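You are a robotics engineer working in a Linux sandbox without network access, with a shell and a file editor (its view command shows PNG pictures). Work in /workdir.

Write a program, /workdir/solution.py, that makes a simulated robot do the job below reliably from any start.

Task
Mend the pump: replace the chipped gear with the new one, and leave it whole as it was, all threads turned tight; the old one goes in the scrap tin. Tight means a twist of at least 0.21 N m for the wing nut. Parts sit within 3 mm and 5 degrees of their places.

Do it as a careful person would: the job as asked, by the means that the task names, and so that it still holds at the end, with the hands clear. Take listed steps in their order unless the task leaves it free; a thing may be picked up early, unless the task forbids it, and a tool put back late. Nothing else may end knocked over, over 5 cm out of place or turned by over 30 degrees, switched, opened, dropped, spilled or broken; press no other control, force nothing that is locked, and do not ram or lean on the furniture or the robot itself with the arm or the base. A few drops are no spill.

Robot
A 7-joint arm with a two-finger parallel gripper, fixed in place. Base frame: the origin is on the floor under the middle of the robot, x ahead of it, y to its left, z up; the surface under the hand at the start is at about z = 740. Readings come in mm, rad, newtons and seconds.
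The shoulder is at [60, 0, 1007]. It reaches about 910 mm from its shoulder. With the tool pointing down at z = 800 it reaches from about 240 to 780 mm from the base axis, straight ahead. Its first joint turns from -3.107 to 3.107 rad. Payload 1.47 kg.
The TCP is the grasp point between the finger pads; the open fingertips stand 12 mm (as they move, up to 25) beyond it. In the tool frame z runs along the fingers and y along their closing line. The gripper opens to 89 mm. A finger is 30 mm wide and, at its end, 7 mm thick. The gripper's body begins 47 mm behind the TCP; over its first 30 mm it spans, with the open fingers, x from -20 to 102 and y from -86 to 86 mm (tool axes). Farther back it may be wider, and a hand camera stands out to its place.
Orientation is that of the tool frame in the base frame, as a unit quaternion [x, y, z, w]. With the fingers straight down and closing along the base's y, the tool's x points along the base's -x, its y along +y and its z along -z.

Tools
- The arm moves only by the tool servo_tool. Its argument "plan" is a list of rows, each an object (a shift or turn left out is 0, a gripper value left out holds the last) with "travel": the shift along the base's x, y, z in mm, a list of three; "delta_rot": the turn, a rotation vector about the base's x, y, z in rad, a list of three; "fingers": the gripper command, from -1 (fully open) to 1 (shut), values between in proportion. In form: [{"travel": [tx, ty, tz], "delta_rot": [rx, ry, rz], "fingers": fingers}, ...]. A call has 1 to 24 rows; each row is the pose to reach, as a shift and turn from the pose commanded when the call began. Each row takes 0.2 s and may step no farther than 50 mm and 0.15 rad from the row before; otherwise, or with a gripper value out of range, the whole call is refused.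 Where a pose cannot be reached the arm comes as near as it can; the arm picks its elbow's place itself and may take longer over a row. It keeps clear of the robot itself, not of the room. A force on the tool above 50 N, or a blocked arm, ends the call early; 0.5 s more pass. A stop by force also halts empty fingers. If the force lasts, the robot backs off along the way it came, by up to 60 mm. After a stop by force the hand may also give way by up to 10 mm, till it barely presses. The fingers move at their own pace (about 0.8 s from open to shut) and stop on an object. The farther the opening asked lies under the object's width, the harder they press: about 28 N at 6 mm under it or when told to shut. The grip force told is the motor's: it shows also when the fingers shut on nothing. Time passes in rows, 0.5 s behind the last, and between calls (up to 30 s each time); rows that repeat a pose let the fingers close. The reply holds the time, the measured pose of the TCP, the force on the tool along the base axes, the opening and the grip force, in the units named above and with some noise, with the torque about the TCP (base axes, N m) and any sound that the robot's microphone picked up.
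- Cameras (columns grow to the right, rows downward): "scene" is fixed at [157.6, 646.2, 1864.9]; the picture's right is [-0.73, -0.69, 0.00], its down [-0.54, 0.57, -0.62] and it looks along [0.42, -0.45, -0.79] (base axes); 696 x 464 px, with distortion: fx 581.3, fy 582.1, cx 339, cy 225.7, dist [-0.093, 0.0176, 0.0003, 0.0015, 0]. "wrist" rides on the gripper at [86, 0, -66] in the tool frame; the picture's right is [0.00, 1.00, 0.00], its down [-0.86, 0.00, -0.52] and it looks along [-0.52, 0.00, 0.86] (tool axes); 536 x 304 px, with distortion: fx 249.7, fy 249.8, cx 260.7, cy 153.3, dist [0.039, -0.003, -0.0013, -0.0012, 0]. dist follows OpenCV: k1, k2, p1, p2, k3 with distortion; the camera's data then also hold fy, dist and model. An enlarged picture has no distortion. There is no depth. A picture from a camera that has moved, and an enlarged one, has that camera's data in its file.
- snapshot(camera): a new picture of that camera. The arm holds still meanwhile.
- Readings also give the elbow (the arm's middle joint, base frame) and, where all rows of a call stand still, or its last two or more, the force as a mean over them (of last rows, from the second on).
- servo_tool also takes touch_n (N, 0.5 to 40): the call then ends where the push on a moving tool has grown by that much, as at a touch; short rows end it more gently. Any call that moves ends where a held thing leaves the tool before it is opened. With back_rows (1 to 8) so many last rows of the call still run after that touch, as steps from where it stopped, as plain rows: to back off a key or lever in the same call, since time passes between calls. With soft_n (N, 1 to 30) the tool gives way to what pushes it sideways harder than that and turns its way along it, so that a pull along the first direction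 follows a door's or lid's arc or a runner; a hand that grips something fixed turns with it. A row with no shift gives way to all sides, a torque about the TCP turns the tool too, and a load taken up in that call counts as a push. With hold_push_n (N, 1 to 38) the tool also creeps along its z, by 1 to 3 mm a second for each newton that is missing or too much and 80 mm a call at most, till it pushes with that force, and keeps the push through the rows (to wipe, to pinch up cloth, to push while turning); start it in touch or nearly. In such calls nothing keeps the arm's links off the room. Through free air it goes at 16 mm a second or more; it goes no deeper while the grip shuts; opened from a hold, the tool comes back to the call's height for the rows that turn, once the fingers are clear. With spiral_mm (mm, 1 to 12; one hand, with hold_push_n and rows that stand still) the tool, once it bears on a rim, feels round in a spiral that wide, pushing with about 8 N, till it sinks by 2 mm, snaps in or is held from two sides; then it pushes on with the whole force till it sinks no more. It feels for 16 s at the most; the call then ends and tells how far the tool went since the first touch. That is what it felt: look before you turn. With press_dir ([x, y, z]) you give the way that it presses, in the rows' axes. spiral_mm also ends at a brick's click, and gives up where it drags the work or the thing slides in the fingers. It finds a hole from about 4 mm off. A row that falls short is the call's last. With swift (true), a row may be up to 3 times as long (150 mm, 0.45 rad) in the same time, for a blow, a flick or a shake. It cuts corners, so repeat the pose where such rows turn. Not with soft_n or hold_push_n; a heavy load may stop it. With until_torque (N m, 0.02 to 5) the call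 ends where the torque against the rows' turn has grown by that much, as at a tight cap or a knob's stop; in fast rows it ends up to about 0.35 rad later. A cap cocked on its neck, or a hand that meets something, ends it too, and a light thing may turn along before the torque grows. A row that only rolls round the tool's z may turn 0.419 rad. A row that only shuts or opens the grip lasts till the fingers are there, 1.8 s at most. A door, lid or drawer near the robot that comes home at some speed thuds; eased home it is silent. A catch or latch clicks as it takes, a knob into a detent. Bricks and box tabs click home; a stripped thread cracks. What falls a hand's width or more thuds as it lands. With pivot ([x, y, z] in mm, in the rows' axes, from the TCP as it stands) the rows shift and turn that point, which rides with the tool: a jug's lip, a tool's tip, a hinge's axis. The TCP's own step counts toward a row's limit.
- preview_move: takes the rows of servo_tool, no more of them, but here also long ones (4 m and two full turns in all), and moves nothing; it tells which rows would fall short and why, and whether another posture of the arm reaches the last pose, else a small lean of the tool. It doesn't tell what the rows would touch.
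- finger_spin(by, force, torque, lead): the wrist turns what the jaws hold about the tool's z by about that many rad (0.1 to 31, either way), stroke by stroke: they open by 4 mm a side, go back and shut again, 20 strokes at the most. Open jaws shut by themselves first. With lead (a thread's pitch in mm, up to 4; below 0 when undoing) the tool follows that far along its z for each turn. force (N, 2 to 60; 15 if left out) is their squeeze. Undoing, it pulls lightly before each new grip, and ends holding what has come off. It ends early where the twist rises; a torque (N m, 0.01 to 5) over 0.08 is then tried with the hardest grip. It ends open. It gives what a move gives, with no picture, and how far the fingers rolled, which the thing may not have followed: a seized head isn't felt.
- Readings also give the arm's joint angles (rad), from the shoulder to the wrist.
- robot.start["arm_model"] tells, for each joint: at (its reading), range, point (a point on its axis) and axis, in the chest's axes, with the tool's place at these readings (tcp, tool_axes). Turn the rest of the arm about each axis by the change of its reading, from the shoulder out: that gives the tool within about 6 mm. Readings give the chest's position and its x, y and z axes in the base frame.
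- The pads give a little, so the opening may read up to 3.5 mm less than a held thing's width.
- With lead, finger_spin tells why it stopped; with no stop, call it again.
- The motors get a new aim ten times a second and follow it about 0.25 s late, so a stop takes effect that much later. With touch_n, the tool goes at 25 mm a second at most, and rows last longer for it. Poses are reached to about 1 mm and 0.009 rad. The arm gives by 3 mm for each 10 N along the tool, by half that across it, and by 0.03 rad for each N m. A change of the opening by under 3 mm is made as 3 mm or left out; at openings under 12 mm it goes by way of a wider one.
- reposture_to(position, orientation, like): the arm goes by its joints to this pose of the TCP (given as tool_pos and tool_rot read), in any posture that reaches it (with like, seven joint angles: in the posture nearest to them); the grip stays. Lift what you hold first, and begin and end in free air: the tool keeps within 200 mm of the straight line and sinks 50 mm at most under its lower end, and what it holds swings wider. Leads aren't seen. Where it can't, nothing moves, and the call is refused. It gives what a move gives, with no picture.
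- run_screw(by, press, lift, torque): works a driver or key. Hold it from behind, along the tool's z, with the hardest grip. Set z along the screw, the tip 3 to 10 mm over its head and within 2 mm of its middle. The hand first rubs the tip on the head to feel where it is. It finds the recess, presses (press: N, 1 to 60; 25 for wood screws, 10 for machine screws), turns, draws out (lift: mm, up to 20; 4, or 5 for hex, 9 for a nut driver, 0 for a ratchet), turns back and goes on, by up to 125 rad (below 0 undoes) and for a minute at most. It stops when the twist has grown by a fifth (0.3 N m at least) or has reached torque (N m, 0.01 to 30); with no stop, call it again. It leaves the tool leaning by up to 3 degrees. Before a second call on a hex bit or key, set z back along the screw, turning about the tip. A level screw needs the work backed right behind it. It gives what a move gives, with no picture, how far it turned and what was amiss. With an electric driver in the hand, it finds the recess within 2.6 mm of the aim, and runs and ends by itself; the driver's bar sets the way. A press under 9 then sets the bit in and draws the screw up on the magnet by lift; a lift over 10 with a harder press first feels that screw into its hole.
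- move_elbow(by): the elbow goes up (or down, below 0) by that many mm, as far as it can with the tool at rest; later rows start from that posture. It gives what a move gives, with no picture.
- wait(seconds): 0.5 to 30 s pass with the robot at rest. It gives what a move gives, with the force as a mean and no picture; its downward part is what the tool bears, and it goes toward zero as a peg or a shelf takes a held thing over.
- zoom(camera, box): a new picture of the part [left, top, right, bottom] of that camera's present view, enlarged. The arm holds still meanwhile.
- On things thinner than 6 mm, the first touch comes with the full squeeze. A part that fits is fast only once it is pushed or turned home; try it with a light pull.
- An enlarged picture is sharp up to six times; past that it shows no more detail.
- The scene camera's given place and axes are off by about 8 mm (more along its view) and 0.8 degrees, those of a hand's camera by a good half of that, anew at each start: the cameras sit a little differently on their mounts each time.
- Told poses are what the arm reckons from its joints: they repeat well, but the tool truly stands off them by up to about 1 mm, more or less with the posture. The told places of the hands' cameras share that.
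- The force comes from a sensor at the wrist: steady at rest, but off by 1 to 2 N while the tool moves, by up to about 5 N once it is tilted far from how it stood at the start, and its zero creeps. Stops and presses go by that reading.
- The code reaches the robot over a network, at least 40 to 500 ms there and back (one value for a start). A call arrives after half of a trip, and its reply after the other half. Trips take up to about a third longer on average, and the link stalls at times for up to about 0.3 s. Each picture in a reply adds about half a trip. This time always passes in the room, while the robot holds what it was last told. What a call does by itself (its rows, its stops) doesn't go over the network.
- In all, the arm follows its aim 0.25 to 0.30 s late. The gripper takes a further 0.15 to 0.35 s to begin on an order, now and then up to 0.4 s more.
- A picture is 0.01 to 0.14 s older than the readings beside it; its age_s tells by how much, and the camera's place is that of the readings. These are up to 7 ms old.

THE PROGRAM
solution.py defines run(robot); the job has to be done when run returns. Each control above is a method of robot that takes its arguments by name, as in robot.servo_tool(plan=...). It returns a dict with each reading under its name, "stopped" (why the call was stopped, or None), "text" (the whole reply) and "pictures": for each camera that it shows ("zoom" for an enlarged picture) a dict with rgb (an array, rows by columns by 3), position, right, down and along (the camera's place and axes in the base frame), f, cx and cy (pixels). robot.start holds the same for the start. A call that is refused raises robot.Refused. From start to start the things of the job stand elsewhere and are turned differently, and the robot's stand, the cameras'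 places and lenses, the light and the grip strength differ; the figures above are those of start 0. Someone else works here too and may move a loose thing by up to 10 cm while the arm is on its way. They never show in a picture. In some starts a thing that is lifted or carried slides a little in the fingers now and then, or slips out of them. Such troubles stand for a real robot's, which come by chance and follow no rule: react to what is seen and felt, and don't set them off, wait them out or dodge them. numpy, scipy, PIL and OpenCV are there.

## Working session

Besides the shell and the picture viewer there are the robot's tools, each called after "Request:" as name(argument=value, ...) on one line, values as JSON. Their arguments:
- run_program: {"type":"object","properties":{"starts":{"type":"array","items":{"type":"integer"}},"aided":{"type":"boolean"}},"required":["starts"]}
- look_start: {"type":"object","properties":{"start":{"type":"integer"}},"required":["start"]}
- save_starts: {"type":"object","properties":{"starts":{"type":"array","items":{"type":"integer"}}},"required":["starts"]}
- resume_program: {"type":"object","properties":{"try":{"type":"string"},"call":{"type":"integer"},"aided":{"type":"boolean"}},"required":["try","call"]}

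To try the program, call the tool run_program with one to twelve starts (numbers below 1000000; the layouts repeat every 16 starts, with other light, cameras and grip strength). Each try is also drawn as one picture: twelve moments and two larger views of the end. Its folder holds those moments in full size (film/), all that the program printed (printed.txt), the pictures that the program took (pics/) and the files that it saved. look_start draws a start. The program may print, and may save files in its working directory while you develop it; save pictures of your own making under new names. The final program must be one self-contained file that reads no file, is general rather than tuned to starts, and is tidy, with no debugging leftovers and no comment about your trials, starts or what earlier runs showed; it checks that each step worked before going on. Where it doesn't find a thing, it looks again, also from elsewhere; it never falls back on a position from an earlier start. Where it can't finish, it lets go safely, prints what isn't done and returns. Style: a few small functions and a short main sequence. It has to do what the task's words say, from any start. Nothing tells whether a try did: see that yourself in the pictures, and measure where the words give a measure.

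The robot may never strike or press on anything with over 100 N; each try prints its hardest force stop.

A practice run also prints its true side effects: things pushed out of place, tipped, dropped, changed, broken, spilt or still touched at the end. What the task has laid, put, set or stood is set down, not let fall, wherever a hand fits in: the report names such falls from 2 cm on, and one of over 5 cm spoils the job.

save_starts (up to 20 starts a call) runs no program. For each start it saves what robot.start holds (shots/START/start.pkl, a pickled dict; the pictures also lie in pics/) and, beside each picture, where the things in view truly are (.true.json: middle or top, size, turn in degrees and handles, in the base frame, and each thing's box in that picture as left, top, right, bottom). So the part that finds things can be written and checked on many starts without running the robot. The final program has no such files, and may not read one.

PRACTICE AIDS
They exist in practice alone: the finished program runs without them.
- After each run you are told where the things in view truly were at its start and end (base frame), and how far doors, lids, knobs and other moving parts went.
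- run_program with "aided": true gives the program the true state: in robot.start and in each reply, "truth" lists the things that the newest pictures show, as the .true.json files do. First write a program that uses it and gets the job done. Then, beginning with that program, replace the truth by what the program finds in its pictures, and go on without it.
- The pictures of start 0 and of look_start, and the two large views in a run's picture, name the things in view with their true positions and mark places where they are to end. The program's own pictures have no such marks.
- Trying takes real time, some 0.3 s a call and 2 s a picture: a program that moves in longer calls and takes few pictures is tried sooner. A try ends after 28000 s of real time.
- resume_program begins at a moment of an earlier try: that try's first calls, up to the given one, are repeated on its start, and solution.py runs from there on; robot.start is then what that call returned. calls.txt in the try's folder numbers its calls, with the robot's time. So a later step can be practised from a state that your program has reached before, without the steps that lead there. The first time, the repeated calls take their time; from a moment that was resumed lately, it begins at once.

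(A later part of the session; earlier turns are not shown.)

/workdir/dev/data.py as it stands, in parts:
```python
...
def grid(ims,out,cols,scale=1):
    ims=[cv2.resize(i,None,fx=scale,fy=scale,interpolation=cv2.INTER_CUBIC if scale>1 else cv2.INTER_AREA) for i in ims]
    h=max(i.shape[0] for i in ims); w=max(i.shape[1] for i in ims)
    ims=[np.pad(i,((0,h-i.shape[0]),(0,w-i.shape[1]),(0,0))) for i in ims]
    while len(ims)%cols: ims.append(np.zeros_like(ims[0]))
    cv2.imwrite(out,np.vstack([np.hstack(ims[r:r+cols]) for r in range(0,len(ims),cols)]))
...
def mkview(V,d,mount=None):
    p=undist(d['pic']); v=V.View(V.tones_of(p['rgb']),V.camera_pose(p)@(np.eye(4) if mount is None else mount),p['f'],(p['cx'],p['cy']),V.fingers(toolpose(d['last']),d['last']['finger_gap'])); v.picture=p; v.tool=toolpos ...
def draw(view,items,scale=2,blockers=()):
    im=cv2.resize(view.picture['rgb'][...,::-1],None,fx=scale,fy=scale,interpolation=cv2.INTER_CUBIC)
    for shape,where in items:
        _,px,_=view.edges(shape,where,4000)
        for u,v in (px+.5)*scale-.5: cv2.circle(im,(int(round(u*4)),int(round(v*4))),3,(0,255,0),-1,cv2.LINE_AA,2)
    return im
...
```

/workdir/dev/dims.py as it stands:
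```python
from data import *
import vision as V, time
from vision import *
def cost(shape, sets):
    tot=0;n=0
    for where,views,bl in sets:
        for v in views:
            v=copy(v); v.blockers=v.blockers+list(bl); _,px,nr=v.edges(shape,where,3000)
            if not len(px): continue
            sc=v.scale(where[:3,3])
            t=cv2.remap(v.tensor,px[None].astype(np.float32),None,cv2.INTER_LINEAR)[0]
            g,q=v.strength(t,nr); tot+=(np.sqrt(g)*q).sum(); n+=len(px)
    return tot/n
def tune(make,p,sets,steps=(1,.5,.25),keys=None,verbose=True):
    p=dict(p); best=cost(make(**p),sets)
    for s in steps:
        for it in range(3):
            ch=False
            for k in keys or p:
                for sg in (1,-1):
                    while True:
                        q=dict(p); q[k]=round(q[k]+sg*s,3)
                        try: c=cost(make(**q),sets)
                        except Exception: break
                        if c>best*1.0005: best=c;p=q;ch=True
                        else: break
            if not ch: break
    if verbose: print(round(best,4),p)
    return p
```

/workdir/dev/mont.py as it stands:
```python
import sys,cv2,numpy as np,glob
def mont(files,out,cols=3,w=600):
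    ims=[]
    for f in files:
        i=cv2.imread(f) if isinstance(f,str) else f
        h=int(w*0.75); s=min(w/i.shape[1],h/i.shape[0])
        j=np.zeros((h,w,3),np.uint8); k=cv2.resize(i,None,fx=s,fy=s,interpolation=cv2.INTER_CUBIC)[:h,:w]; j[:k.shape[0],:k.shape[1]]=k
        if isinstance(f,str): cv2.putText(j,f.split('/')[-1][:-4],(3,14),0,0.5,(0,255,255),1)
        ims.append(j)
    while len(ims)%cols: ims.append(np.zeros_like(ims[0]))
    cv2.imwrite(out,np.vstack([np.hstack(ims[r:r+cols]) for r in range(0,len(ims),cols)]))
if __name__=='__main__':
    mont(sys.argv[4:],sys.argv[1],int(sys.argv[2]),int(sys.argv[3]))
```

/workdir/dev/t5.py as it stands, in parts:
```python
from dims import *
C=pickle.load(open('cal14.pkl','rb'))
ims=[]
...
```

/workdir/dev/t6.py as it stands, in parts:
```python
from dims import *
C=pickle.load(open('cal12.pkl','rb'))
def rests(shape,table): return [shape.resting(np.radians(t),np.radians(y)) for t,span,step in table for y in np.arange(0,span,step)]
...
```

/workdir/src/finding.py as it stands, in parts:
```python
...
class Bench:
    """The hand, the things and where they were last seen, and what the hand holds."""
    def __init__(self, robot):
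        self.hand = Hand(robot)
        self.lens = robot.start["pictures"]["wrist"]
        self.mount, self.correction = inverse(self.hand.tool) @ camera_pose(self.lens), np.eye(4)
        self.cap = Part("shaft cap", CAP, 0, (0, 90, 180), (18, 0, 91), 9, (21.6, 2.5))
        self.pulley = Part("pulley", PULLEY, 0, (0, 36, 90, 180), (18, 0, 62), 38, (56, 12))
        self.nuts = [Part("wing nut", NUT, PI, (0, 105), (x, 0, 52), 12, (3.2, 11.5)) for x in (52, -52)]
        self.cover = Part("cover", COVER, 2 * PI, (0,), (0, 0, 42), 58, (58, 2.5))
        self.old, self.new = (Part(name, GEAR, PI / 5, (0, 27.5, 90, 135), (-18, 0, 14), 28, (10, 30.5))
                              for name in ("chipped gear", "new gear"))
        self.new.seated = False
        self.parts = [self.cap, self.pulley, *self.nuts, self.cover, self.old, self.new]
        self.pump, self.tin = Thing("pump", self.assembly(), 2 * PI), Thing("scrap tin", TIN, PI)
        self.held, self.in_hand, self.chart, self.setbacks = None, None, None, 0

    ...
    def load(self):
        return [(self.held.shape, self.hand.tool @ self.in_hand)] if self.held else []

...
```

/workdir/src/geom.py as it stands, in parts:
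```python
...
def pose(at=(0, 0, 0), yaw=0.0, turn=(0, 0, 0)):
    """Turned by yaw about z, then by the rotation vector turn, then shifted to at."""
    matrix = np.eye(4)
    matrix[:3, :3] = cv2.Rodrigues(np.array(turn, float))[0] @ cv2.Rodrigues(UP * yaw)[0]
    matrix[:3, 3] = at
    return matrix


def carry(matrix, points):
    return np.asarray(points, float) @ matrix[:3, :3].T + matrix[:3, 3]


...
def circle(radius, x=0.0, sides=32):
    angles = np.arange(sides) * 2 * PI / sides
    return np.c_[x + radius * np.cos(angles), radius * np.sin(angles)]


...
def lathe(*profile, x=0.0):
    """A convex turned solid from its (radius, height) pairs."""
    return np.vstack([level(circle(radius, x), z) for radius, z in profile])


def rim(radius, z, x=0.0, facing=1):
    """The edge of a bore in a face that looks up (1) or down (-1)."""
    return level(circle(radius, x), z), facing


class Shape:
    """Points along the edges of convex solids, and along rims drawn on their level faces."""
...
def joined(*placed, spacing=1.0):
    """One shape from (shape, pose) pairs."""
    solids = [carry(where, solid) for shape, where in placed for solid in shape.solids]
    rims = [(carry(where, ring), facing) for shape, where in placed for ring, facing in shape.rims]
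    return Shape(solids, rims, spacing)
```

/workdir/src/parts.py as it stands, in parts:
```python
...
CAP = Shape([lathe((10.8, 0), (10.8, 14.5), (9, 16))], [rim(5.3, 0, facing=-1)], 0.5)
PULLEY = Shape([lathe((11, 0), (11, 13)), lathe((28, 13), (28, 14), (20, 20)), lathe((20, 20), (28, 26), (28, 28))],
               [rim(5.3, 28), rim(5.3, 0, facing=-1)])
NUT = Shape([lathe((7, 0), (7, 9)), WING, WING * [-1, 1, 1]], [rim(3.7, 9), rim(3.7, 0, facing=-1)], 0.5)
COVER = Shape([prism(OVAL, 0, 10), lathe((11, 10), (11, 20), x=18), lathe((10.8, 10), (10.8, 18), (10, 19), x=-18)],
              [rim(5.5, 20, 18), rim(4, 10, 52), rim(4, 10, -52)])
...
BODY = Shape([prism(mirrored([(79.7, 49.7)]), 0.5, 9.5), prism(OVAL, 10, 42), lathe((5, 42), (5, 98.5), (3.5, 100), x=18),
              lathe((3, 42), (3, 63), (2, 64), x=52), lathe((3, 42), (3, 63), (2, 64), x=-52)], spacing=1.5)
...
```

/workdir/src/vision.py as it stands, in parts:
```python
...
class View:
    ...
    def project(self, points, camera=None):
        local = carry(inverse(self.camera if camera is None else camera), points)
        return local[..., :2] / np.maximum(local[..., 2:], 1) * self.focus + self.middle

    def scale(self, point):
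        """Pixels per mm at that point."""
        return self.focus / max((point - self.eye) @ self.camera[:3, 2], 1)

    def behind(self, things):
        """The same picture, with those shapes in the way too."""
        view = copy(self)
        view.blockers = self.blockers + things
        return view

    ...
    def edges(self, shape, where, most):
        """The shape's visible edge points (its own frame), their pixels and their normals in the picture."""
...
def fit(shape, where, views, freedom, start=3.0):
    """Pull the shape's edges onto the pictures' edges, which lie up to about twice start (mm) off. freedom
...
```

```bash
cd /workdir && cut -c1-220 runs/015_start0/log.txt | head -190
```

```text
#1 reposture_to  1.8; p: [430.2, 130.1, 1049.5]; F: [-0.3, 0.4, 0.1]; T: [-0.06, -0.05, -0.01]; gap: 88.8; gf: 0.1 yaw 0 lean 0 j1 0.8
===== calibrate
#2 move_elbow {'by': 150} 2.8; p: [430.2, 130.0, 1050.0]; F: [-0.5, 0.3, 0.1]; T: [-0.04, -0.08, 0.0]; gap: 88.8; gf: 0.1; out of reach, approached as far as the arm can: row 1 yaw 0 lean 0 j1 0.8
#3   3.7; p: [430.2, 130.0, 1049.9]; F: [-0.4, 0.5, 0.2]; T: [-0.07, -0.06, 0.0]; gap: 88.8; gf: 0.0 yaw 0 lean 0 j1 0.8
#4   5.2; p: [530.4, 151.9, 1009.1]; F: [-0.4, 0.3, 0.0]; T: [-0.04, -0.06, -0.01]; gap: 88.8; gf: 0.0 yaw -2 lean 0 j1 0.8
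#5 zoom d001
#6 zoom d002
    RECOG True pump [610. 128. 750.] [(0.41, 0), (0.41, 0), (0.3, 0), (0.07, 0)] 1.0s pump at [590.  181.4 775.3] yaw 89.7 tilt 0.0 | err [ 5.   1.4 -8.7] yaw -90.0 tilt 0
#7   8.4; p: [579.0, 215.9, 901.4]; F: [-0.4, 0.4, 0.1]; T: [-0.06, -0.05, 0.0]; gap: 88.8; gf: 0.1 yaw 2 lean 0 j1 0.7
#8 zoom d003
#9   11.8; p: [553.9, 190.3, 902.2]; F: [-0.6, 0.5, 0.3]; T: [-0.07, -0.09, -0.01]; gap: 88.8; gf: 0.1 yaw -89 lean 0 j1 1.0
#10 zoom d004
#11   15.4; p: [598.7, 216.4, 902.3]; F: [-0.7, 0.9, -0.3]; T: [-0.13, -0.09, 0.01]; gap: 88.8; gf: 0.0 yaw -178 lean 0 j1 1.1
#12 zoom d005
#13   18.8; p: [555.1, 170.8, 902.1]; F: [-0.4, 0.5, 0.4]; T: [-0.07, -0.04, 0.0]; gap: 88.8; gf: 0.0 yaw -268 lean 0 j1 1.4
#14 zoom d006
#15   21.7; p: [585.2, 198.4, 888.3]; F: [0.1, 0.5, 0.1]; T: [-0.07, 0.01, 0.0]; gap: 0.0; gf: 21.2 yaw -268 lean 0 j1 1.3
#16  {'touch_n': 2} 23.3; p: [584.7, 198.8, 882.9]; F: [-0.5, 0.0, 0.2]; T: [-0.01, -0.01, 0.0]; gap: 0.0; gf: 22.1; stopped in row 5: touch; online yaw -268 lean 0 j1 1.3
#17   24.2; p: [583.5, 198.7, 904.2]; F: [-0.3, 0.1, -0.1]; T: [-0.01, -0.03, 0.0]; gap: 0.0; gf: 21.6 yaw -268 lean 0 j1 1.3
    PUMP pump at [584.5 180.4 783.3] yaw 90.0 tilt 0.0 | err [-0.5  0.4 -0.7] yaw -90.0 tilt 0 [  0.    0.9 -10.5]
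===== survey
#18 move_elbow {'by': 150} 26.2; p: [584.9, 198.7, 904.2]; F: [-0.2, 0.0, 0.3]; T: [-0.01, -0.03, -0.01]; gap: 0.0; gf: 21.7; out of reach, approached as far as the arm can: row 1 yaw -268 lean 0 j1 0.6
#19   28.1; p: [584.7, 198.6, 904.0]; F: [-0.2, 0.1, 0.2]; T: [-0.02, -0.02, -0.01]; gap: 88.8; gf: 0.1 yaw -268 lean 0 j1 0.6
#20   33.4; p: [434.9, 147.4, 994.3]; F: [-0.3, 0.3, -0.1]; T: [-0.04, -0.04, 0.0]; gap: 88.8; gf: 0.2 yaw -446 lean 0 j1 0.5
#21   36.3; p: [363.9, 123.2, 1036.8]; F: [0.0, 0.4, 0.1]; T: [-0.05, 0.0, 0.0]; gap: 88.8; gf: 0.2 yaw 2 lean 0 j1 0.8
#22 zoom d007
#23   37.5; p: [364.1, 123.1, 1036.8]; F: [0.0, 0.2, 0.7]; T: [-0.03, 0.01, -0.01]; gap: 88.8; gf: 0.0 yaw 2 lean 0 j1 0.8
#24   39.3; p: [517.3, 29.2, 1007.1]; F: [-0.2, 0.6, 0.6]; T: [-0.08, -0.03, 0.01]; gap: 88.8; gf: 0.1 yaw -16 lean 0 j1 0.7
#25 zoom d008
#26 zoom d009
    RECOG False scrap tin [827.  39. 747.] [(0.29, 0), (0.2, 0), (0.18, 0), (0.16, 0)] 0.3s 
#27 zoom d010
    RECOG False scrap tin [884. -14. 747.] [(0.26, 0), (0.26, 0), (0.24, 0), (0.14, 0)] 0.5s 
#28 zoom d011
    RECOG False scrap tin [545. -78. 747.] [(0.24, 0), (0.24, 0), (0.23, 0), (0.17, 0)] 0.5s 
#29 zoom d012
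    RECOG True scrap tin [ 730. -128.  747.] [(0.45, 0), (0.21, 0), (0.16, 0), (0.16, 0)] 0.6s scrap tin at [693.3 -71.3 759.5] yaw 89.6 tilt 0.0 | err [ 3.3 -1.3 -7.5] yaw -90.0 tilt 0
#30   43.4; p: [517.0, 29.7, 1007.2]; F: [-0.4, 0.6, 0.3]; T: [-0.09, -0.04, -0.01]; gap: 88.8; gf: 0.1 yaw -16 lean 0 j1 0.7
#31   44.3; p: [517.0, 29.7, 1007.2]; F: [-0.3, 0.4, 0.3]; T: [-0.05, -0.04, 0.0]; gap: 88.8; gf: 0.2 yaw -16 lean 0 j1 0.7
#32 zoom d013
#33 zoom d014
    RECOG True new gear [541. -77. 747.] [(0.47, 0), (0.2, 0), (0.15, 29), (0.11, 88)] 0.8s new gear at [544.5 -80.9 772.8] yaw 14.5 tilt 0.0 | err [-0.5  0.1 -1.2] yaw -129.0 tilt 0
===== take_off shaft cap
#34 move_elbow {'by': 150} 46.6; p: [517.0, 29.7, 1007.3]; F: [-0.2, 0.4, 0.0]; T: [-0.06, -0.03, 0.0]; gap: 88.8; gf: 0.1; out of reach, approached as far as the arm can: row 1 yaw -16 lean 0 j1 0.7
#35   49.4; p: [584.9, 180.7, 954.9]; F: [-0.4, -0.3, 0.1]; T: [0.04, -0.07, 0.0]; gap: 88.8; gf: 0.1 yaw -90 lean 0 j1 0.8
#36 zoom d015
    REFINE1 0.55 pump at [584.2 180.7 784.5] yaw 89.9 tilt 0.0 | err [-0.8  0.7  0.5] yaw -90.0 tilt 0
    PUMP pump at [584.2 180.7 784.5] yaw 89.9 tilt 0.0 | err [-0.8  0.7  0.5] yaw -90.0 tilt 0 [  0.    0.9 -10.5]
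#37   51.4; p: [584.5, 180.6, 955.2]; F: [-0.4, -0.1, 0.0]; T: [0.0, -0.06, 0.0]; gap: 37.7; gf: 0.0 yaw -90 lean 0 j1 0.8
#38   52.5; p: [584.1, 199.2, 1001.5]; F: [-0.4, 0.4, -0.3]; T: [-0.06, -0.05, 0.0]; gap: 37.7; gf: 0.1 yaw -90 lean 0 j1 0.8
#39 zoom d016
    REFINE1 0.85 shaft cap at [585.  198.3 851.5] yaw 88.7 tilt 0.0 | err [-0.   0.3  0.5] yaw -90.0 tilt 0
#40   54.2; p: [585.1, 198.3, 905.7]; F: [-0.8, 0.5, 0.6]; T: [-0.05, -0.13, 0.0]; gap: 37.7; gf: 0.0 yaw -91 lean 0 j1 0.8
#41 zoom d017
    REFINE2 0.59 shaft cap at [584.7 197.9 850.3] yaw 85.7 tilt 0.0 | err [-0.3 -0.1 -0.7] yaw -90.0 tilt 0
#42   55.5; p: [584.7, 197.5, 894.5]; F: [0.0, 0.0, 0.2]; T: [0.01, 0.01, -0.01]; gap: 37.7; gf: 0.2 yaw -94 lean 0 j1 0.8
#43  {'touch_n': 5} 57.4; p: [585.2, 198.5, 870.7]; F: [-0.3, 0.0, 0.0]; T: [-0.01, -0.05, 0.0]; gap: 37.7; gf: 0.2 yaw -94 lean 0 j1 0.8
#44   58.7; p: [585.1, 198.5, 870.8]; F: [-0.6, 0.0, 0.3]; T: [0.0, -0.07, -0.01]; gap: 21.6; gf: 27.6 yaw -94 lean 0 j1 0.8
#45   60.0; p: [585.0, 197.5, 887.0]; F: [-0.2, 0.2, -0.3]; T: [-0.03, -0.01, 0.0]; gap: 21.6; gf: 27.9; heard: pop yaw -94 lean 0 j1 0.8
#46   60.9; p: [584.1, 197.7, 912.2]; F: [-0.4, 0.1, -0.4]; T: [-0.02, -0.05, 0.0]; gap: 21.6; gf: 28.1 yaw -94 lean 0 j1 0.8
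#47 zoom d018
    INHAND [-0.9  0.6 28.7] pitch 0.0 shaft cap at [584.6 196.7 891.5] yaw 86.0 tilt 0.1 | err [-0.4 -1.3 -0.5] yaw -90.0 tilt 0
    SPOT [554. 355. 747.] 0.0s
#48   63.5; p: [552.4, 355.7, 815.8]; F: [-1.0, 0.0, -0.2]; T: [0.01, -0.13, 0.0]; gap: 21.6; gf: 27.9 yaw -90 lean 0 j1 0.9
#49   64.6; p: [553.3, 355.8, 791.9]; F: [-0.3, 0.1, -0.3]; T: [-0.01, -0.03, 0.0]; gap: 21.6; gf: 27.9 yaw -90 lean 0 j1 0.9
#50  {'touch_n': 3} 66.6; p: [553.4, 356.2, 780.1]; F: [-0.1, 0.0, 0.1]; T: [0.0, -0.04, 0.01]; gap: 21.6; gf: 27.9; stopped in row 7: touch; online yaw -90 lean 0 j1 0.9
#51   68.9; p: [552.8, 356.1, 815.5]; F: [-1.2, 0.1, -0.1]; T: [-0.01, -0.17, 0.0]; gap: 37.7; gf: 0.1 yaw -90 lean 0 j1 0.9
===== take_off pulley
#52 move_elbow {'by': 150} 70.1; p: [553.1, 355.9, 816.0]; F: [-0.5, -0.1, -0.1]; T: [0.02, -0.07, -0.01]; gap: 37.7; gf: 0.1; out of reach, approached as far as the arm can: row 1 yaw -90 lean 0 j1 0.8
#53   72.2; p: [583.8, 181.1, 952.8]; F: [-0.6, 0.3, -0.1]; T: [-0.05, -0.08, 0.0]; gap: 37.7; gf: 0.1 yaw -90 lean 0 j1 0.6
#54 zoom d019
    REFINE1 0.57 pump at [584.7 180.5 784.6] yaw 89.8 tilt 0.0 | err [-0.3  0.5  0.6] yaw -90.0 tilt 0
    PUMP pump at [584.7 180.5 784.6] yaw 89.8 tilt 0.0 | err [-0.3  0.5  0.6] yaw -90.0 tilt 0 [  0.    0.9 -10.5]
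#55   74.1; p: [584.1, 180.7, 952.8]; F: [-0.6, 0.2, -0.1]; T: [-0.03, -0.08, 0.0]; gap: 71.5; gf: 0.2 yaw -90 lean 0 j1 0.6
#56   75.0; p: [584.1, 198.0, 977.9]; F: [-0.3, 0.3, -0.3]; T: [-0.04, -0.03, -0.01]; gap: 71.5; gf: 0.0 yaw -90 lean 0 j1 0.6
#57 zoom d020
    REFINE1 0.62 pulley at [584.6 198.1 827.9] yaw 88.8 tilt 0.0 | err [-0.4  0.1 -0.1] yaw -90.0 tilt 0
#58   76.8; p: [584.4, 197.6, 882.1]; F: [-0.9, 0.2, 0.1]; T: [-0.02, -0.12, 0.0]; gap: 71.5; gf: 0.2 yaw -91 lean 0 j1 0.6
#59 zoom d021
    REFINE2 0.59 pulley at [584.6 198.1 827.7] yaw 84.9 tilt 0.0 | err [-0.4  0.1 -0.3] yaw -90.0 tilt 0
#60   78.2; p: [584.4, 197.7, 871.9]; F: [-0.5, 0.3, 0.2]; T: [-0.04, -0.05, 0.0]; gap: 71.5; gf: 0.0 yaw -95 lean 0 j1 0.6
#61  {'touch_n': 5} 80.1; p: [584.5, 198.0, 847.5]; F: [-0.6, -0.1, 0.2]; T: [0.0, -0.09, 0.0]; gap: 71.5; gf: 0.0 yaw -95 lean 0 j1 0.6
#62   82.1; p: [584.5, 198.0, 847.7]; F: [-0.8, 0.0, 0.4]; T: [0.0, -0.13, 0.0]; gap: 55.6; gf: 27.7 yaw -95 lean 0 j1 0.6
#63   84.4; p: [584.2, 198.2, 893.5]; F: [-0.4, 0.1, -2.4]; T: [-0.02, -0.06, 0.01]; gap: 55.6; gf: 27.9 yaw -95 lean 0 j1 0.6
#64   85.3; p: [584.3, 197.7, 917.6]; F: [-0.6, 0.2, -2.5]; T: [-0.01, -0.07, -0.01]; gap: 55.6; gf: 27.2 yaw -95 lean 0 j1 0.6
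#65 zoom d022
    INHAND [ 0.1  0.1 33.1] pitch -0.2 pulley at [584.4 197.8 898.5] yaw 84.9 tilt 0.4 | err [-0.6 -0.2 -0.5] yaw -90.0 tilt 0
    SPOT [404. 165. 747.] 0.1s
#66   87.8; p: [403.4, 164.7, 820.9]; F: [-0.7, 0.0, -1.8]; T: [0.01, -0.1, 0.0]; gap: 55.6; gf: 27.6 yaw -90 lean 0 j1 0.6
#67   88.7; p: [404.0, 164.8, 796.5]; F: [-0.3, 0.0, -2.2]; T: [0.01, -0.05, -0.01]; gap: 55.6; gf: 27.9 yaw -90 lean 0 j1 0.6
#68  {'touch_n': 3} 91.3; p: [404.4, 165.2, 773.8]; F: [-0.2, -0.1, -2.5]; T: [0.02, -0.02, 0.0]; gap: 55.6; gf: 28.4; stopped in row 10: touch; online yaw -90 lean 0 j1 0.6
#69   93.2; p: [403.2, 165.2, 809.9]; F: [-0.5, 0.2, -0.5]; T: [-0.03, -0.07, 0.0]; gap: 72.4; gf: 0.1 yaw -90 lean 0 j1 0.6
===== take_off wing nut
#70 move_elbow {'by': 150} 94.2; p: [403.3, 165.4, 809.7]; F: [-0.4, 0.0, -0.3]; T: [0.0, -0.05, -0.01]; gap: 72.4; gf: 0.0; out of reach, approached as far as the arm can: row 1 yaw -90 lean 0 j1 0.6
#71   96.6; p: [585.0, 180.1, 952.6]; F: [-0.5, 0.5, 0.0]; T: [-0.05, -0.08, -0.01]; gap: 72.4; gf: 0.0 yaw -90 lean 0 j1 0.5
#72 zoom d023
    REFINE1 0.55 pump at [584.6 180.6 784.4] yaw 89.9 tilt 0.0 | err [-0.4  0.6  0.4] yaw -90.0 tilt 0
    PUMP pump at [584.6 180.6 784.4] yaw 89.9 tilt 0.0 | err [-0.4  0.6  0.4] yaw -90.0 tilt 0 [  0.    0.9 -10.5]
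#73   98.6; p: [584.7, 179.8, 952.8]; F: [-0.4, -0.2, -0.4]; T: [0.03, -0.06, -0.01]; gap: 19.6; gf: 0.1 yaw -90 lean 0 j1 0.5
#74   99.7; p: [584.3, 232.6, 963.3]; F: [-0.5, -0.4, -0.2]; T: [0.05, -0.07, -0.01]; gap: 19.6; gf: 0.1 yaw -90 lean 0 j1 0.6
#75 zoom d024
    REFINE1 0.26 wing nut at [584.9 228.6 803.8] yaw 89.8 tilt 0.0 | err [-0.1 -3.4 -9.2] yaw -90.0 tilt 0
    RECOG False wing nut [585. 233. 804.] [(0.3, 6), (0.26, 0), (0.16, 107), (0.16, 102)] 0.7s 
#76   102.6; p: [584.6, 232.7, 963.6]; F: [-0.8, -0.2, 0.2]; T: [0.03, -0.11, -0.01]; gap: 88.8; gf: 0.2 yaw -90 lean 0 j1 0.6
#77   105.8; p: [515.0, 223.9, 1008.2]; F: [-0.2, 0.3, 0.3]; T: [-0.03, -0.03, -0.01]; gap: 88.8; gf: 0.1 yaw 7 lean 0 j1 0.4
#78 zoom d025
#79 zoom d026
    RECOG False wing nut [846. 128. 748.] [(0.22, 99), (0.16, 105), (0.16, 8), (0.15, 0)] 0.7s 
#80 zoom d027
    RECOG False wing nut [841. 303. 748.] [(0.2, 8), (0.2, 8), (0.2, 7), (0.18, 107)] 0.6s 
#81 zoom d028
    RECOG False wing nut [829. 210. 748.] [(0.17, 7), (0.17, 0), (0.16, 0), (0.15, 108)] 0.7s 
#82 zoom d029
    RECOG False wing nut [864. 311. 748.] [(0.23, 97), (0.18, 0), (0.17, 0), (0.15, 0)] 0.6s 
#83 zoom d030
    RECOG False wing nut [796. 143. 748.] [(0.13, 103), (0.1, 105), (0.1, 0), (0.09, 7)] 0.5s 
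#84 zoom d031
    RECOG False wing nut [910. 248. 748.] [(0.18, 8), (0.17, 10), (0.16, 0), (0.16, 0)] 0.6s 
#85   112.3; p: [515.3, 224.0, 1008.1]; F: [-0.5, 0.2, 0.2]; T: [-0.03, -0.06, -0.01]; gap: 88.8; gf: 0.1 yaw 7 lean 0 j1 0.4
#86   114.9; p: [552.1, 294.6, 1008.4]; F: [-0.5, -0.4, -0.2]; T: [0.06, -0.06, 0.0]; gap: 88.8; gf: 0.1 yaw -62 lean 0 j1 0.6
#87 zoom d032
#88 zoom d033
    RECOG False wing nut [840. 299. 748.] [(0.3, 98), (0.29, 93), (0.2, 0), (0.2, 0)] 0.7s 
#89 zoom d034
    RECOG False wing nut [856. 293. 748.] [(0.22, 5), (0.2, 5), (0.19, 6), (0.19, 0)] 0.5s 
#90 zoom d035
    RECOG False wing nut [895. 225. 748.] [(0.2, 5), (0.19, 4), (0.18, 107), (0.16, 104)] 0.5s 
#91 zoom d036
    RECOG False wing nut [553. -15. 748.] [(0.14, 8), (0.13, 106), (0.13, 8), (0.12, 104)] 0.6s 
#92 zoom d037
    RECOG False wing nut [577.  15. 748.] [(0.13, 105), (0.11, 104), (0.1, 96), (0.09, 108)] 0.7s 
#93 zoom d038
    RECOG False wing nut [796.  87. 748.] [(0.14, 11), (0.14, 11), (0.13, 108), (0.13, 106)] 0.6s 
#94   121.1; p: [552.3, 294.4, 1008.4]; F: [-0.9, -0.3, 0.0]; T: [0.04, -0.14, -0.01]; gap: 88.8; gf: 0.0 yaw -62 lean 0 j1 0.6
#95   124.0; p: [520.6, 425.1, 1009.3]; F: [-0.5, -0.2, 0.2]; T: [0.03, -0.07, 0.0]; gap: 88.8; gf: 0.2 yaw 23 lean 0 j1 0.6
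#96 zoom d039
#97 zoom d040
    RECOG False wing nut [828. 204. 748.] [(0.14, 106), (0.14, 103), (0.14, 6), (0.14, 0)] 0.8s 
#98 zoom d041
    RECOG False wing nut [907. 220. 748.] [(0.29, 103), (0.2, 5), (0.2, 4), (0.18, 106)] 0.5s 
#99 zoom d042
    RECOG False wing nut [796. 147. 748.] [(0.15, 104), (0.09, 107), (0.09, 105), (0.08, 105)] 0.6s 
#100 zoom d043
    RECOG False wing nut [856. 178. 748.] [(0.21, 107), (0.21, 104), (0.18, 102), (0.17, 106)] 0.6s 
#101 zoom d044
    RECOG False wing nut [838. 160. 748.] [(0.21, 107), (0.19, 106), (0.17, 102), (0.17, 0)] 0.7s 
#102 zoom d045
    RECOG False wing nut [820. 174. 748.] [(0.22, 107), (0.21, 104), (0.16, 109), (0.15, 0)] 0.6s 
#103   130.4; p: [520.3, 424.6, 1008.2]; F: [-0.2, -0.2, -0.3]; T: [0.03, -0.03, -0.01]; gap: 88.8; gf: 0.1 yaw 24 lean 0 j1 0.6
#104   133.1; p: [517.1, 31.2, 1008.6]; F: [-0.5, -0.3, -0.1]; T: [0.03, -0.09, -0.01]; gap: 88.8; gf: 0.0 yaw -16 lean 0 j1 0.2
#105 zoom d046
#106 zoom d047
    RECOG False wing nut [798.  34. 748.] [(0.17, 103), (0.16, 104), (0.13, 111), (0.13, 103)] 0.4s 
#107 zoom d048
    RECOG False wing nut [553. -23. 748.] [(0.14, 103), (0.14, 0), (0.13, 110), (0.11, 108)] 0.7s 
#108 zoom d049
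    RECOG False wing nut [834.  43. 748.] [(0.25, 0), (0.24, 0), (0.2, 0), (0.19, 0)] 0.8s 
#109 zoom d050
    RECOG False wing nut [853.  43. 748.] [(0.26, 0), (0.24, 0), (0.22, 0), (0.22, 0)] 0.8s 
#110 zoom d051
    RECOG False wing nut [898.  32. 748.] [(0.18, 91), (0.18, 91), (0.17, 0), (0.17, 0)] 0.7s 
#111 zoom d052
    RECOG False wing nut [897. -26. 748.] [(0.18, 94), (0.18, 94), (0.12, 111), (0.08, 101)] 0.5s 
#112   139.8; p: [517.4, 31.7, 1008.9]; F: [-0.5, -0.2, 0.0]; T: [0.02, -0.08, -0.01]; gap: 88.8; gf: 0.0 yaw -16 lean 0 j1 0.2
#113   145.1; p: [587.6, 135.1, 1008.5]; F: [-0.4, -0.5, -0.1]; T: [0.08, -0.06, 0.0]; gap: 88.8; gf: 0.1 yaw -196 lean 0 j1 0.4
#114   147.2; p: [609.2, 165.9, 1008.7]; F: [-0.4, -0.4, -0.3]; T: [0.06, -0.06, 0.0]; gap: 88.8; gf: 0.0 yaw -250 lean 0 j1 0.5
#115 zoom d053
#116 zoom d054
    RECOG False wing nut [843. 212. 748.] [(0.25, 9), (0.23, 9), (0.23, 9), (0.19, 5)] 0.7s 
#117 zoom d055
    RECOG False wing nut [879. 201. 748.] [(0.2, 102), (0.19, 102), (0.18, 103), (0.17, 101)] 0.6s 
#118 zoom d056
    RECOG False wing nut [823. 179. 748.] [(0.16, 0), (0.13, 5), (0.13, 0), (0.12, 102)] 0.8s 
#119 zoom d057
    RECOG False wing nut [891. 287. 748.] [(0.21, 107), (0.2, 0), (0.18, 0), (0.18, 0)] 0.4s 
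#120 zoom d058
    RECOG False wing nut [873. 270. 748.] [(0.21, 104), (0.21, 4), (0.21, 0), (0.18, 0)] 0.4s 
#121 zoom d059
    RECOG False wing nut [846. 329. 748.] [(0.21, 0), (0.17, 102), (0.16, 104), (0.16, 0)] 0.6s 
!! Setback: the wing nut is nowhere to be seen.
#122   153.9; p: [608.7, 166.6, 1048.1]; F: [-0.5, 0.4, -0.6]; T: [-0.05, -0.07, 0.0]; gap: 88.8; gf: 0.2 yaw -250 lean 0 j1 0.5
#123 move_elbow {'by': 150} 154.9; p: [608.7, 166.6, 1048.6]; F: [-0.2, 0.0, -0.2]; T: [-0.01, -0.03, -0.01]; gap: 88.8; gf: 0.1; out of reach, approached as far as the arm can: row 1 yaw -250 lean 0 j1 0.5
#124   159.7; p: [584.8, 180.4, 953.1]; F: [-0.7, 0.0, 0.0]; T: [-0.01, -0.1, -0.01]; gap: 88.8; gf: 0.1 yaw -90 lean 0 j1 0.3
#125 zoom d060
    REFINE1 0.54 pump at [584.3 180.6 784.4] yaw 89.9 tilt 0.0 | err [-0.7  0.6  0.4] yaw -90.0 tilt 0
    PUMP pump at [584.3 180.6 784.4] yaw 89.9 tilt 0.0 | err [-0.7  0.6  0.4] yaw -90.0 tilt 0 [  0.    0.9 -10.5]
#126   162.1; p: [584.7, 180.6, 953.1]; F: [-0.5, -0.1, 0.0]; T: [0.02, -0.08, 0.01]; gap: 19.2; gf: 0.1 yaw -90 lean 0 j1 0.3
#127   163.2; p: [584.4, 232.5, 964.2]; F: [0.0, -0.4, 0.2]; T: [0.05, -0.02, -0.01]; gap: 19.2; gf: 0.0 yaw -90 lean 0 j1 0.3
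#128 zoom d061
    REFINE1 0.26 wing nut at [584.7 228.7 804.3] yaw 89.8 tilt 0.0 | err [-0.3 -3.3 -8.7] yaw -90.0 tilt 0
```

```bash
cd /workdir/dev && export PYTHONDONTWRITEBYTECODE=1 && cat > rp.py <<'E'
"""replay helpers for runs of the real program"""
from data import *
import vision as V, finding as F, time
from finding import *
KEYS = ['cap', 'pulley', 'nut0', 'nut1', 'cover', 'old', 'new', 'pump', 'tin']
class R: start=pickle.load(open('/workdir/shots/0/start.pkl','rb'))
B=Bench(R); TH=dict(zip(KEYS,B.parts+[B.pump,B.tin]))
def get(run,n): return load('%s/d%03d.pkl'%(run,n))[0]
def restore(d):
    s=d['state']
    for k,t in TH.items():
        t.pose=s['pose'][k]
        if k in s['seated']: t.seated=s['seated'][k]
    B.held=TH.get(s['held']); B.in_hand=s['in_hand']; B.hand.reading=d['last']; B.correction=d['correction']
    return mkview(V,d,d['correction'])
def show(run,ns,keys,out='m1.png',cols=3,scale=1.2):
    ims=[]
    for n in ns:
        d=get(run,n); v=restore(d)
        im=draw(v,[(TH[k].shape,TH[k].pose) for k in keys if TH[k].pose is not None],scale); cv2.putText(im,'%s %d'%(run,n),(5,15),0,.5,(255,255,255)); ims.append(im)
    grid(ims,out,cols)
if __name__=='__main__':
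    show(sys.argv[1],[int(x) for x in sys.argv[2].split(',')],sys.argv[3].split(',') if len(sys.argv)>3 else [])
E
grep -B1 -E "REFINE|RECOG True" ../runs/015_start1/log.txt | grep -v "^--" | cut -c1-170 | sed -n 22,70p;  grep -B1 -E "REFINE.*nut|RECOG True wing" ../runs/015_start0/log.txt | grep -v "^--" | cut -c1-170; python - <<'E'
from rp import *
ims=[]
for run,n in (('015_start0',24),('015_start0',61),('015_start0',7),('015_start0',25)):
    d=get(run,n); v=restore(d); ims+=[draw(v,[],1.7)]
    if n in (24,61): ims+=[draw(v,[(NUT,TH['nut0'].pose)],1.7)]
grid(ims,'m1.png',2)
E
```

```text
    REFINE1 0.42 wing nut at [634.4 280.2 809.2] yaw 89.9 tilt 0.0 | err [-0.6 -1.8 -3.8] yaw -90.0 tilt 0
    RECOG True wing nut [634. 282. 805.] [(0.42, 0), (0.18, 103), (0.18, 101), (0.17, 104)] 0.8s wing nut at [634.4 280.1 809.1] yaw 89.9 tilt 0.0 | err [-0.6 -1.9 -3.9] 
#76 zoom d024
    REFINE2 0.41 wing nut at [634.5 280.3 810.9] yaw 89.7 tilt 0.0 | err [-0.5 -1.7 -2.1] yaw -90.0 tilt 0
#83 zoom d025
    REFINE1 0.56 pump at [634.  230.2 785.3] yaw 89.9 tilt 0.0 | err [-1.   0.2  1.3] yaw -90.0 tilt 0
#86 zoom d026
    REFINE1 0.40 wing nut at [634.6 280.5 809.8] yaw 89.9 tilt 0.0 | err [-0.4 -1.5 -3.2] yaw -90.0 tilt 0
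    RECOG True wing nut [634. 282. 805.] [(0.4, 0), (0.18, 101), (0.18, 4), (0.17, 103)] 0.7s wing nut at [634.6 280.5 809.8] yaw 89.9 tilt 0.0 | err [-0.4 -1.5 -3.2] yaw
#88 zoom d027
    REFINE2 0.40 wing nut at [634.6 280.3 811. ] yaw 89.9 tilt 0.0 | err [-0.4 -1.7 -2. ] yaw -90.0 tilt 0
#95 zoom d028
    REFINE1 0.57 pump at [634.2 229.9 785.1] yaw 89.9 tilt 0.0 | err [-0.8 -0.1  1.1] yaw -90.0 tilt 0
#98 zoom d029
    REFINE1 0.41 wing nut at [634.3 280.1 809.3] yaw 89.9 tilt 0.0 | err [-0.7 -1.9 -3.7] yaw -90.0 tilt 0
    RECOG True wing nut [634. 282. 805.] [(0.41, 0), (0.38, 0), (0.18, 101), (0.16, 107)] 0.7s wing nut at [634.3 280.1 809.3] yaw 89.9 tilt 0.0 | err [-0.7 -1.9 -3.7] ya
#100 zoom d030
    REFINE2 0.39 wing nut at [634.6 280.  810.4] yaw 89.5 tilt 0.0 | err [-0.4 -2.  -2.6] yaw -90.0 tilt 0
#107 zoom d031
    REFINE1 0.56 pump at [634.1 230.2 785.1] yaw 89.8 tilt 0.0 | err [-0.9  0.2  1.1] yaw -90.0 tilt 0
#110 zoom d032
    REFINE1 0.39 wing nut at [634.4 279.8 808.3] yaw 89.9 tilt 0.0 | err [-0.6 -2.2 -4.7] yaw -90.0 tilt 0
    RECOG True wing nut [634. 282. 805.] [(0.38, 0), (0.37, 0), (0.18, 101), (0.15, 104)] 0.7s wing nut at [634.4 279.3 807.5] yaw 89.9 tilt 0.0 | err [-0.6 -2.7 -5.5] ya
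#112 zoom d033
    REFINE2 0.42 wing nut at [634.6 280.5 811.2] yaw 89.8 tilt 0.0 | err [-0.4 -1.5 -1.8] yaw -90.0 tilt 0
#119 zoom d034
    REFINE1 0.55 pump at [634. 230. 785.] yaw 89.9 tilt 0.0 | err [-1.  0.  1.] yaw -90.0 tilt 0
#122 zoom d035
    REFINE1 0.41 wing nut at [634.6 280.4 809.5] yaw 89.9 tilt 0.0 | err [-0.4 -1.6 -3.5] yaw -90.0 tilt 0
    RECOG True wing nut [634. 282. 805.] [(0.4, 0), (0.18, 103), (0.17, 104), (0.16, 106)] 0.8s wing nut at [634.6 280.3 809.3] yaw 89.9 tilt 0.0 | err [-0.4 -1.7 -3.7] y
#124 zoom d036
    REFINE2 0.40 wing nut at [634.6 280.4 811.4] yaw 89.9 tilt 0.0 | err [-0.4 -1.6 -1.6] yaw -90.0 tilt 0
#131 zoom d037
    REFINE1 0.56 pump at [634.2 230.2 784.7] yaw 89.9 tilt 0.0 | err [-0.8  0.2  0.7] yaw -90.0 tilt 0
#134 zoom d038
    REFINE1 0.39 wing nut at [634.4 280.1 808.7] yaw 89.9 tilt 0.0 | err [-0.6 -1.9 -4.3] yaw -90.0 tilt 0
    RECOG True wing nut [634. 282. 805.] [(0.39, 0), (0.24, 5), (0.18, 102), (0.16, 104)] 0.7s wing nut at [634.4 280.1 808.6] yaw 89.9 tilt 0.0 | err [-0.6 -1.9 -4.4] ya
#136 zoom d039
    REFINE2 0.40 wing nut at [634.5 280.8 811.6] yaw 89.9 tilt 0.0 | err [-0.5 -1.2 -1.4] yaw -90.0 tilt 0
#143 zoom d040
    REFINE1 0.56 pump at [633.8 230.2 785. ] yaw 89.9 tilt 0.0 | err [-1.2  0.2  1. ] yaw -90.0 tilt 0
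#146 zoom d041
    REFINE1 0.38 wing nut at [634.  279.8 808.8] yaw 90.0 tilt 0.0 | err [-1.  -2.2 -4.2] yaw -90.0 tilt 0
    RECOG True wing nut [634. 282. 805.] [(0.4, 0), (0.38, 0), (0.18, 102), (0.16, 105)] 0.7s wing nut at [634.  279.9 808.5] yaw 90.0 tilt 0.0 | err [-1.  -2.1 -4.5] yaw
#148 zoom d042
    REFINE2 0.41 wing nut at [634.2 281.  811.9] yaw 89.3 tilt 0.0 | err [-0.8 -1.  -1.1] yaw -90.0 tilt 0
#75 zoom d024
    REFINE1 0.26 wing nut at [584.9 228.6 803.8] yaw 89.8 tilt 0.0 | err [-0.1 -3.4 -9.2] yaw -90.0 tilt 0
#128 zoom d061
    REFINE1 0.26 wing nut at [584.7 228.7 804.3] yaw 89.8 tilt 0.0 | err [-0.3 -3.3 -8.7] yaw -90.0 tilt 0
    RECOG True wing nut [584. 233. 804.] [(0.55, 5), (0.55, 5), (0.17, 104), (0.16, 102)] 0.7s wing nut at [584.7 229.3 805.7] yaw 89.9 tilt 5.7 | err [-0.3 -2.7 -7.3] ya
#130 zoom d062
    REFINE2 0.36 wing nut at [584.6 230.5 809.4] yaw 89.8 tilt 0.0 | err [-0.4 -1.5 -3.6] yaw -90.0 tilt 0
#142 zoom d064
    REFINE1 0.00 wing nut at [583.3 230.1 761.5] yaw 0.0 tilt 0.0 | err [  3.3 -11.9 -51.5] yaw -90.0 tilt 0
#196 zoom d101
    REFINE1 0.00 wing nut at [583.3 230.1 761.5] yaw 0.0 tilt 0.0 | err [  3.3 -11.9 -51.5] yaw -90.0 tilt 0
#250 zoom d138
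    REFINE1 0.00 wing nut at [583.3 230.1 761.5] yaw 0.0 tilt 0.0 | err [  3.3 -11.9 -51.5] yaw -90.0 tilt 0
#304 zoom d175
    REFINE1 0.00 wing nut at [583.3 230.1 761.5] yaw 0.0 tilt 0.0 | err [  3.3 -11.9 -51.5] yaw -90.0 tilt 0
#358 zoom d212
    REFINE1 0.00 wing nut at [583.3 230.1 761.5] yaw 0.0 tilt 0.0 | err [  3.3 -11.9 -51.5] yaw -90.0 tilt 0
```

View /workdir/dev/m1.png

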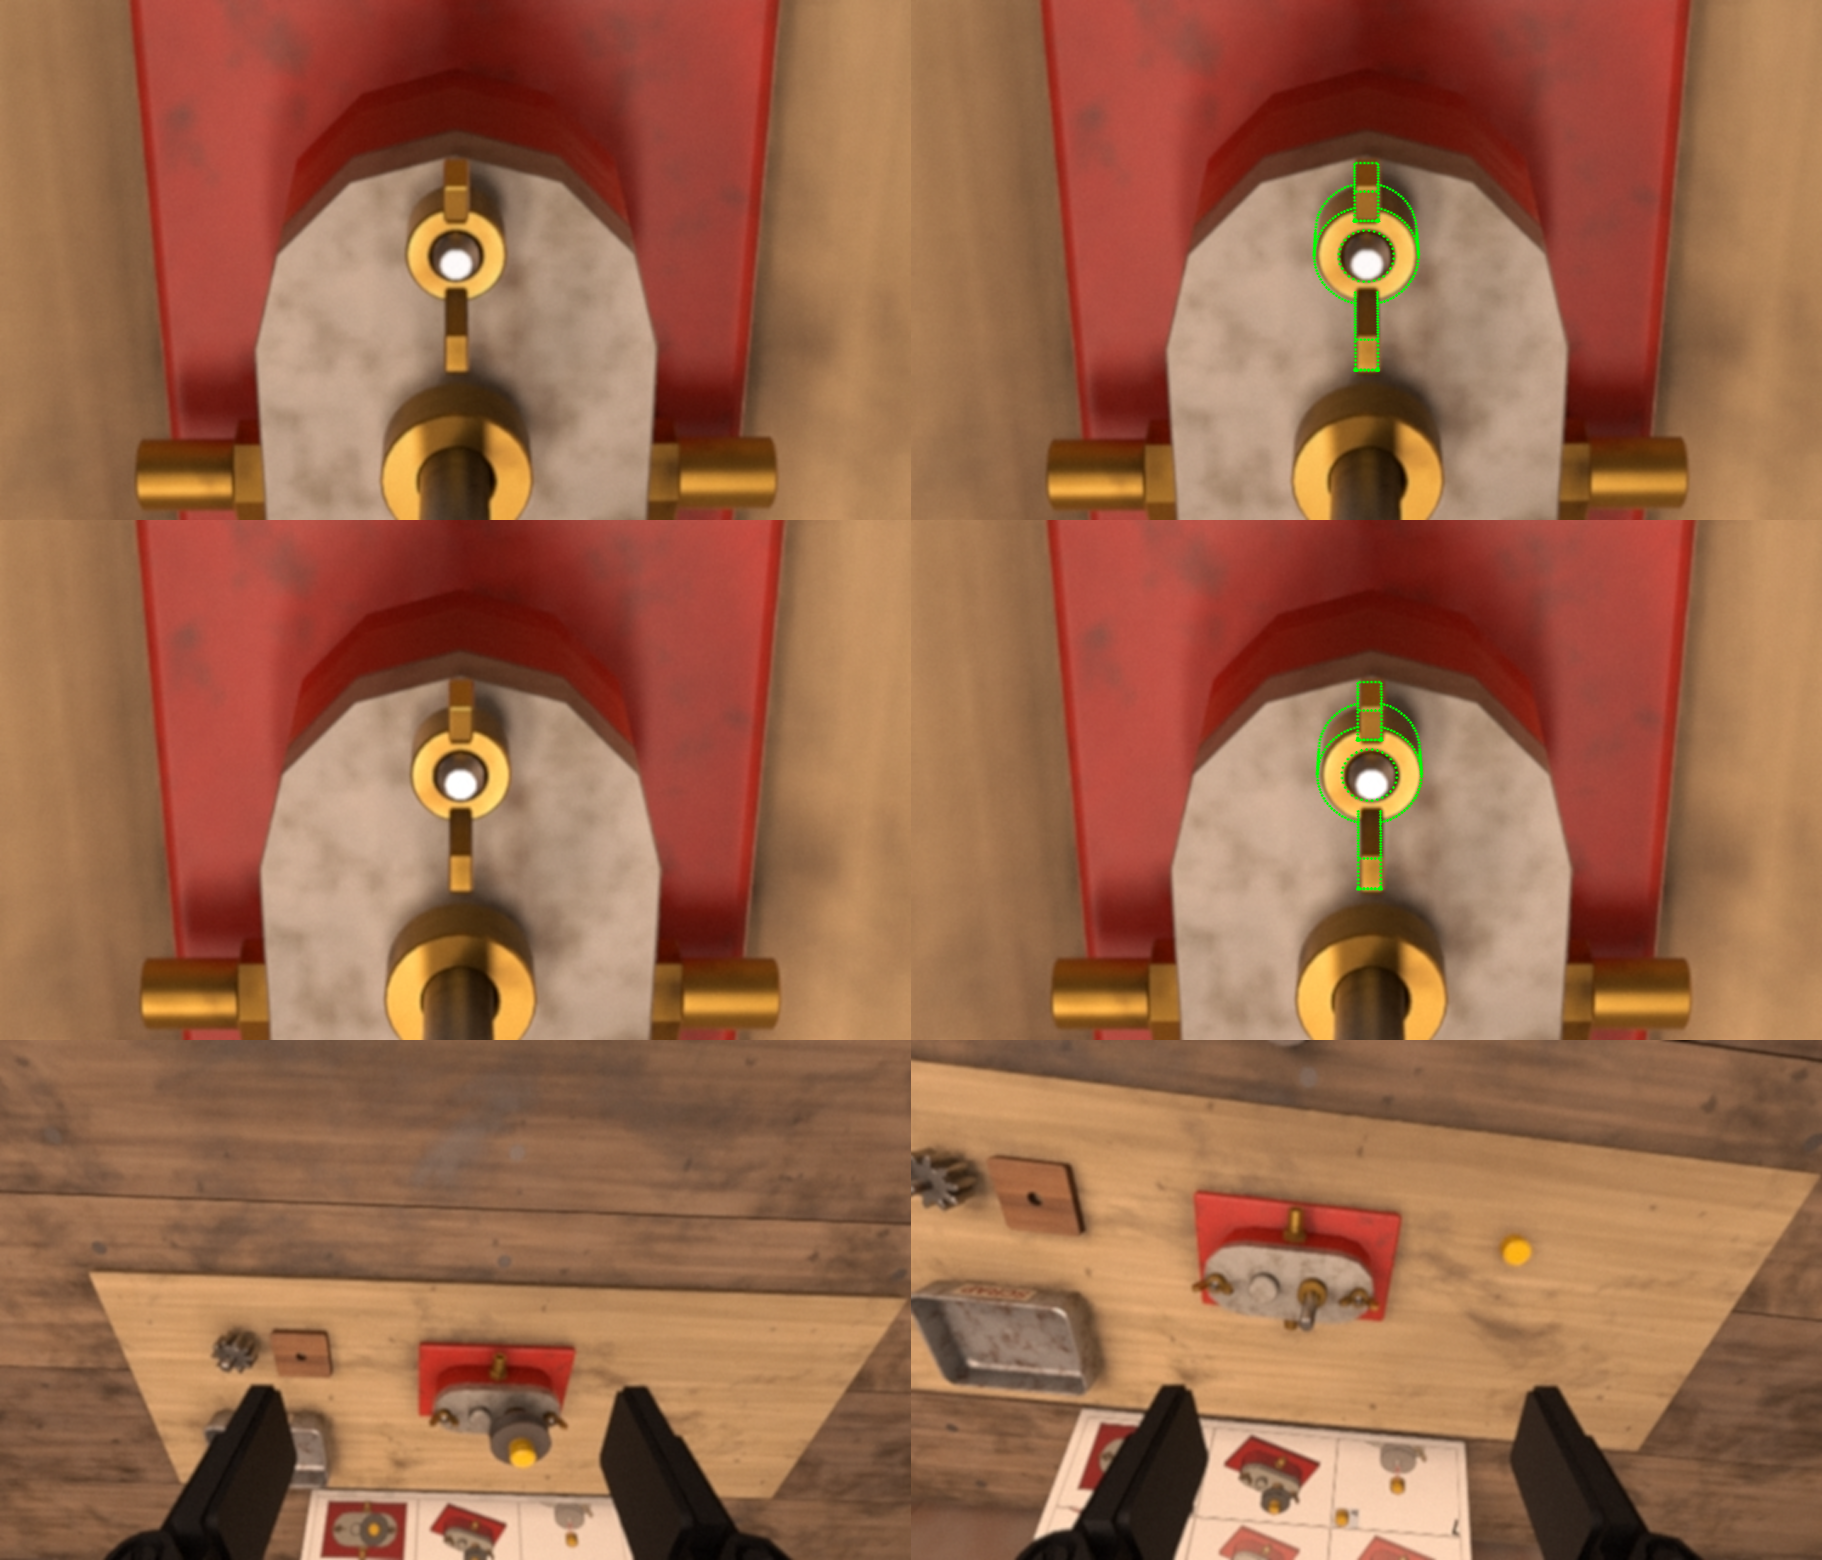

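```bash
cd /workdir/dev && export PYTHONDONTWRITEBYTECODE=1 && cat > t7.py <<'E'
from rp import *
from dims import tune, cost
BARE=joined((BODY,pose()),(COVER,pose((0,0,42))),spacing=1.5)
PUMP=joined((BODY,pose()),(COVER,pose((0,0,42))),(PULLEY,pose((18,0,62))),(CAP,pose((18,0,91))),spacing=1.5)
sets=[]
for run,ns in (('015_start0',(24,61,62)),('015_start1',(23,24,26,27,29,30))):
    for n in ns:
        d=get(run,n); v=restore(d); w=TH['pump'].pose.copy(); w[2,3]=751.6
        w=fit(BARE,w,[v],[2,2,0,0,0,.02],2)[0]
        sets.append((w@pose((52,0,52)),[v],[(BARE,w)]))
for f,run in (('cal12.pkl','012'),('cal14.pkl','014')):
    C=pickle.load(open(f,'rb'))
    for st in list(C)[:5]:
        W,M=C[st]
        for d in load('%s_start%d/*cal.pkl'%(run,st)):
            v=mkview(V,d,M); w=fit(PUMP,W,[v],[1,1,0,0,0,.01],1)[0]
            for x in (52,-52): sets.append((w@pose((x,0,52)),[v],[(PUMP,w)]))
def make(r,h,b,t,x0,z0,x1,z1,x2,z2,x3,z3,x4,z4,x5,z5):
    W=np.array([(x,y,z) for x,z in [(x0,z0),(x1,z1),(x2,z2),(x3,z3),(x4,z4),(x5,z5)] for y in (-t,t)])
    return Shape([lathe((r,0),(r,h)),W,W*[-1,1,1]],[rim(b,h)],.5)
p=dict(r=6.5,h=9,b=3.4,t=1.5,x0=5,z0=9,x1=8.3,z1=17.5,x2=12.4,z2=18.1,x3=14.6,z3=13.7,x4=10,z4=5,x5=6,z5=3.5)
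p=tune(make,p,sets[:9]*3+sets[9:],(.6,.3,.12))
S=make(**p); ims=[]
for w,vs,bl in sets[:3]+sets[9:17]+sets[25:29]:
    v=vs[0]; c=v.project(carry(w,(0,0,9))); s=v.scale(w[:3,3]); k=8/s
    M=np.array([[k,0,160-k*c[0]],[0,k,130-k*c[1]]]); im=cv2.warpAffine(v.picture['rgb'][...,::-1].copy(),M,(320,260),flags=cv2.INTER_CUBIC); im2=im.copy()
    for u in v.behind(bl).edges(S,w,2000)[1]@M[:,:2].T+M[:,2]: cv2.circle(im2,(int(u[0]),int(u[1])),1,(0,255,0),-1)
    ims+=[im,im2]
grid(ims,'m1.png',6)
E
time python t7.py
```

```text
0.3167 {'r': 6.62, 'h': 9.18, 'b': 3.7, 't': 1.5, 'x0': 5, 'z0': 9.0, 'x1': 8.3, 'z1': 16.9, 'x2': 13.0, 'z2': 18.1, 'x3': 14.6, 'z3': 13.1, 'x4': 10.3, 'z4': 5, 'x5': 5.4, 'z5': 3.5}
real	1m9.468s
user	1m8.187s
sys	0m0.338s
```

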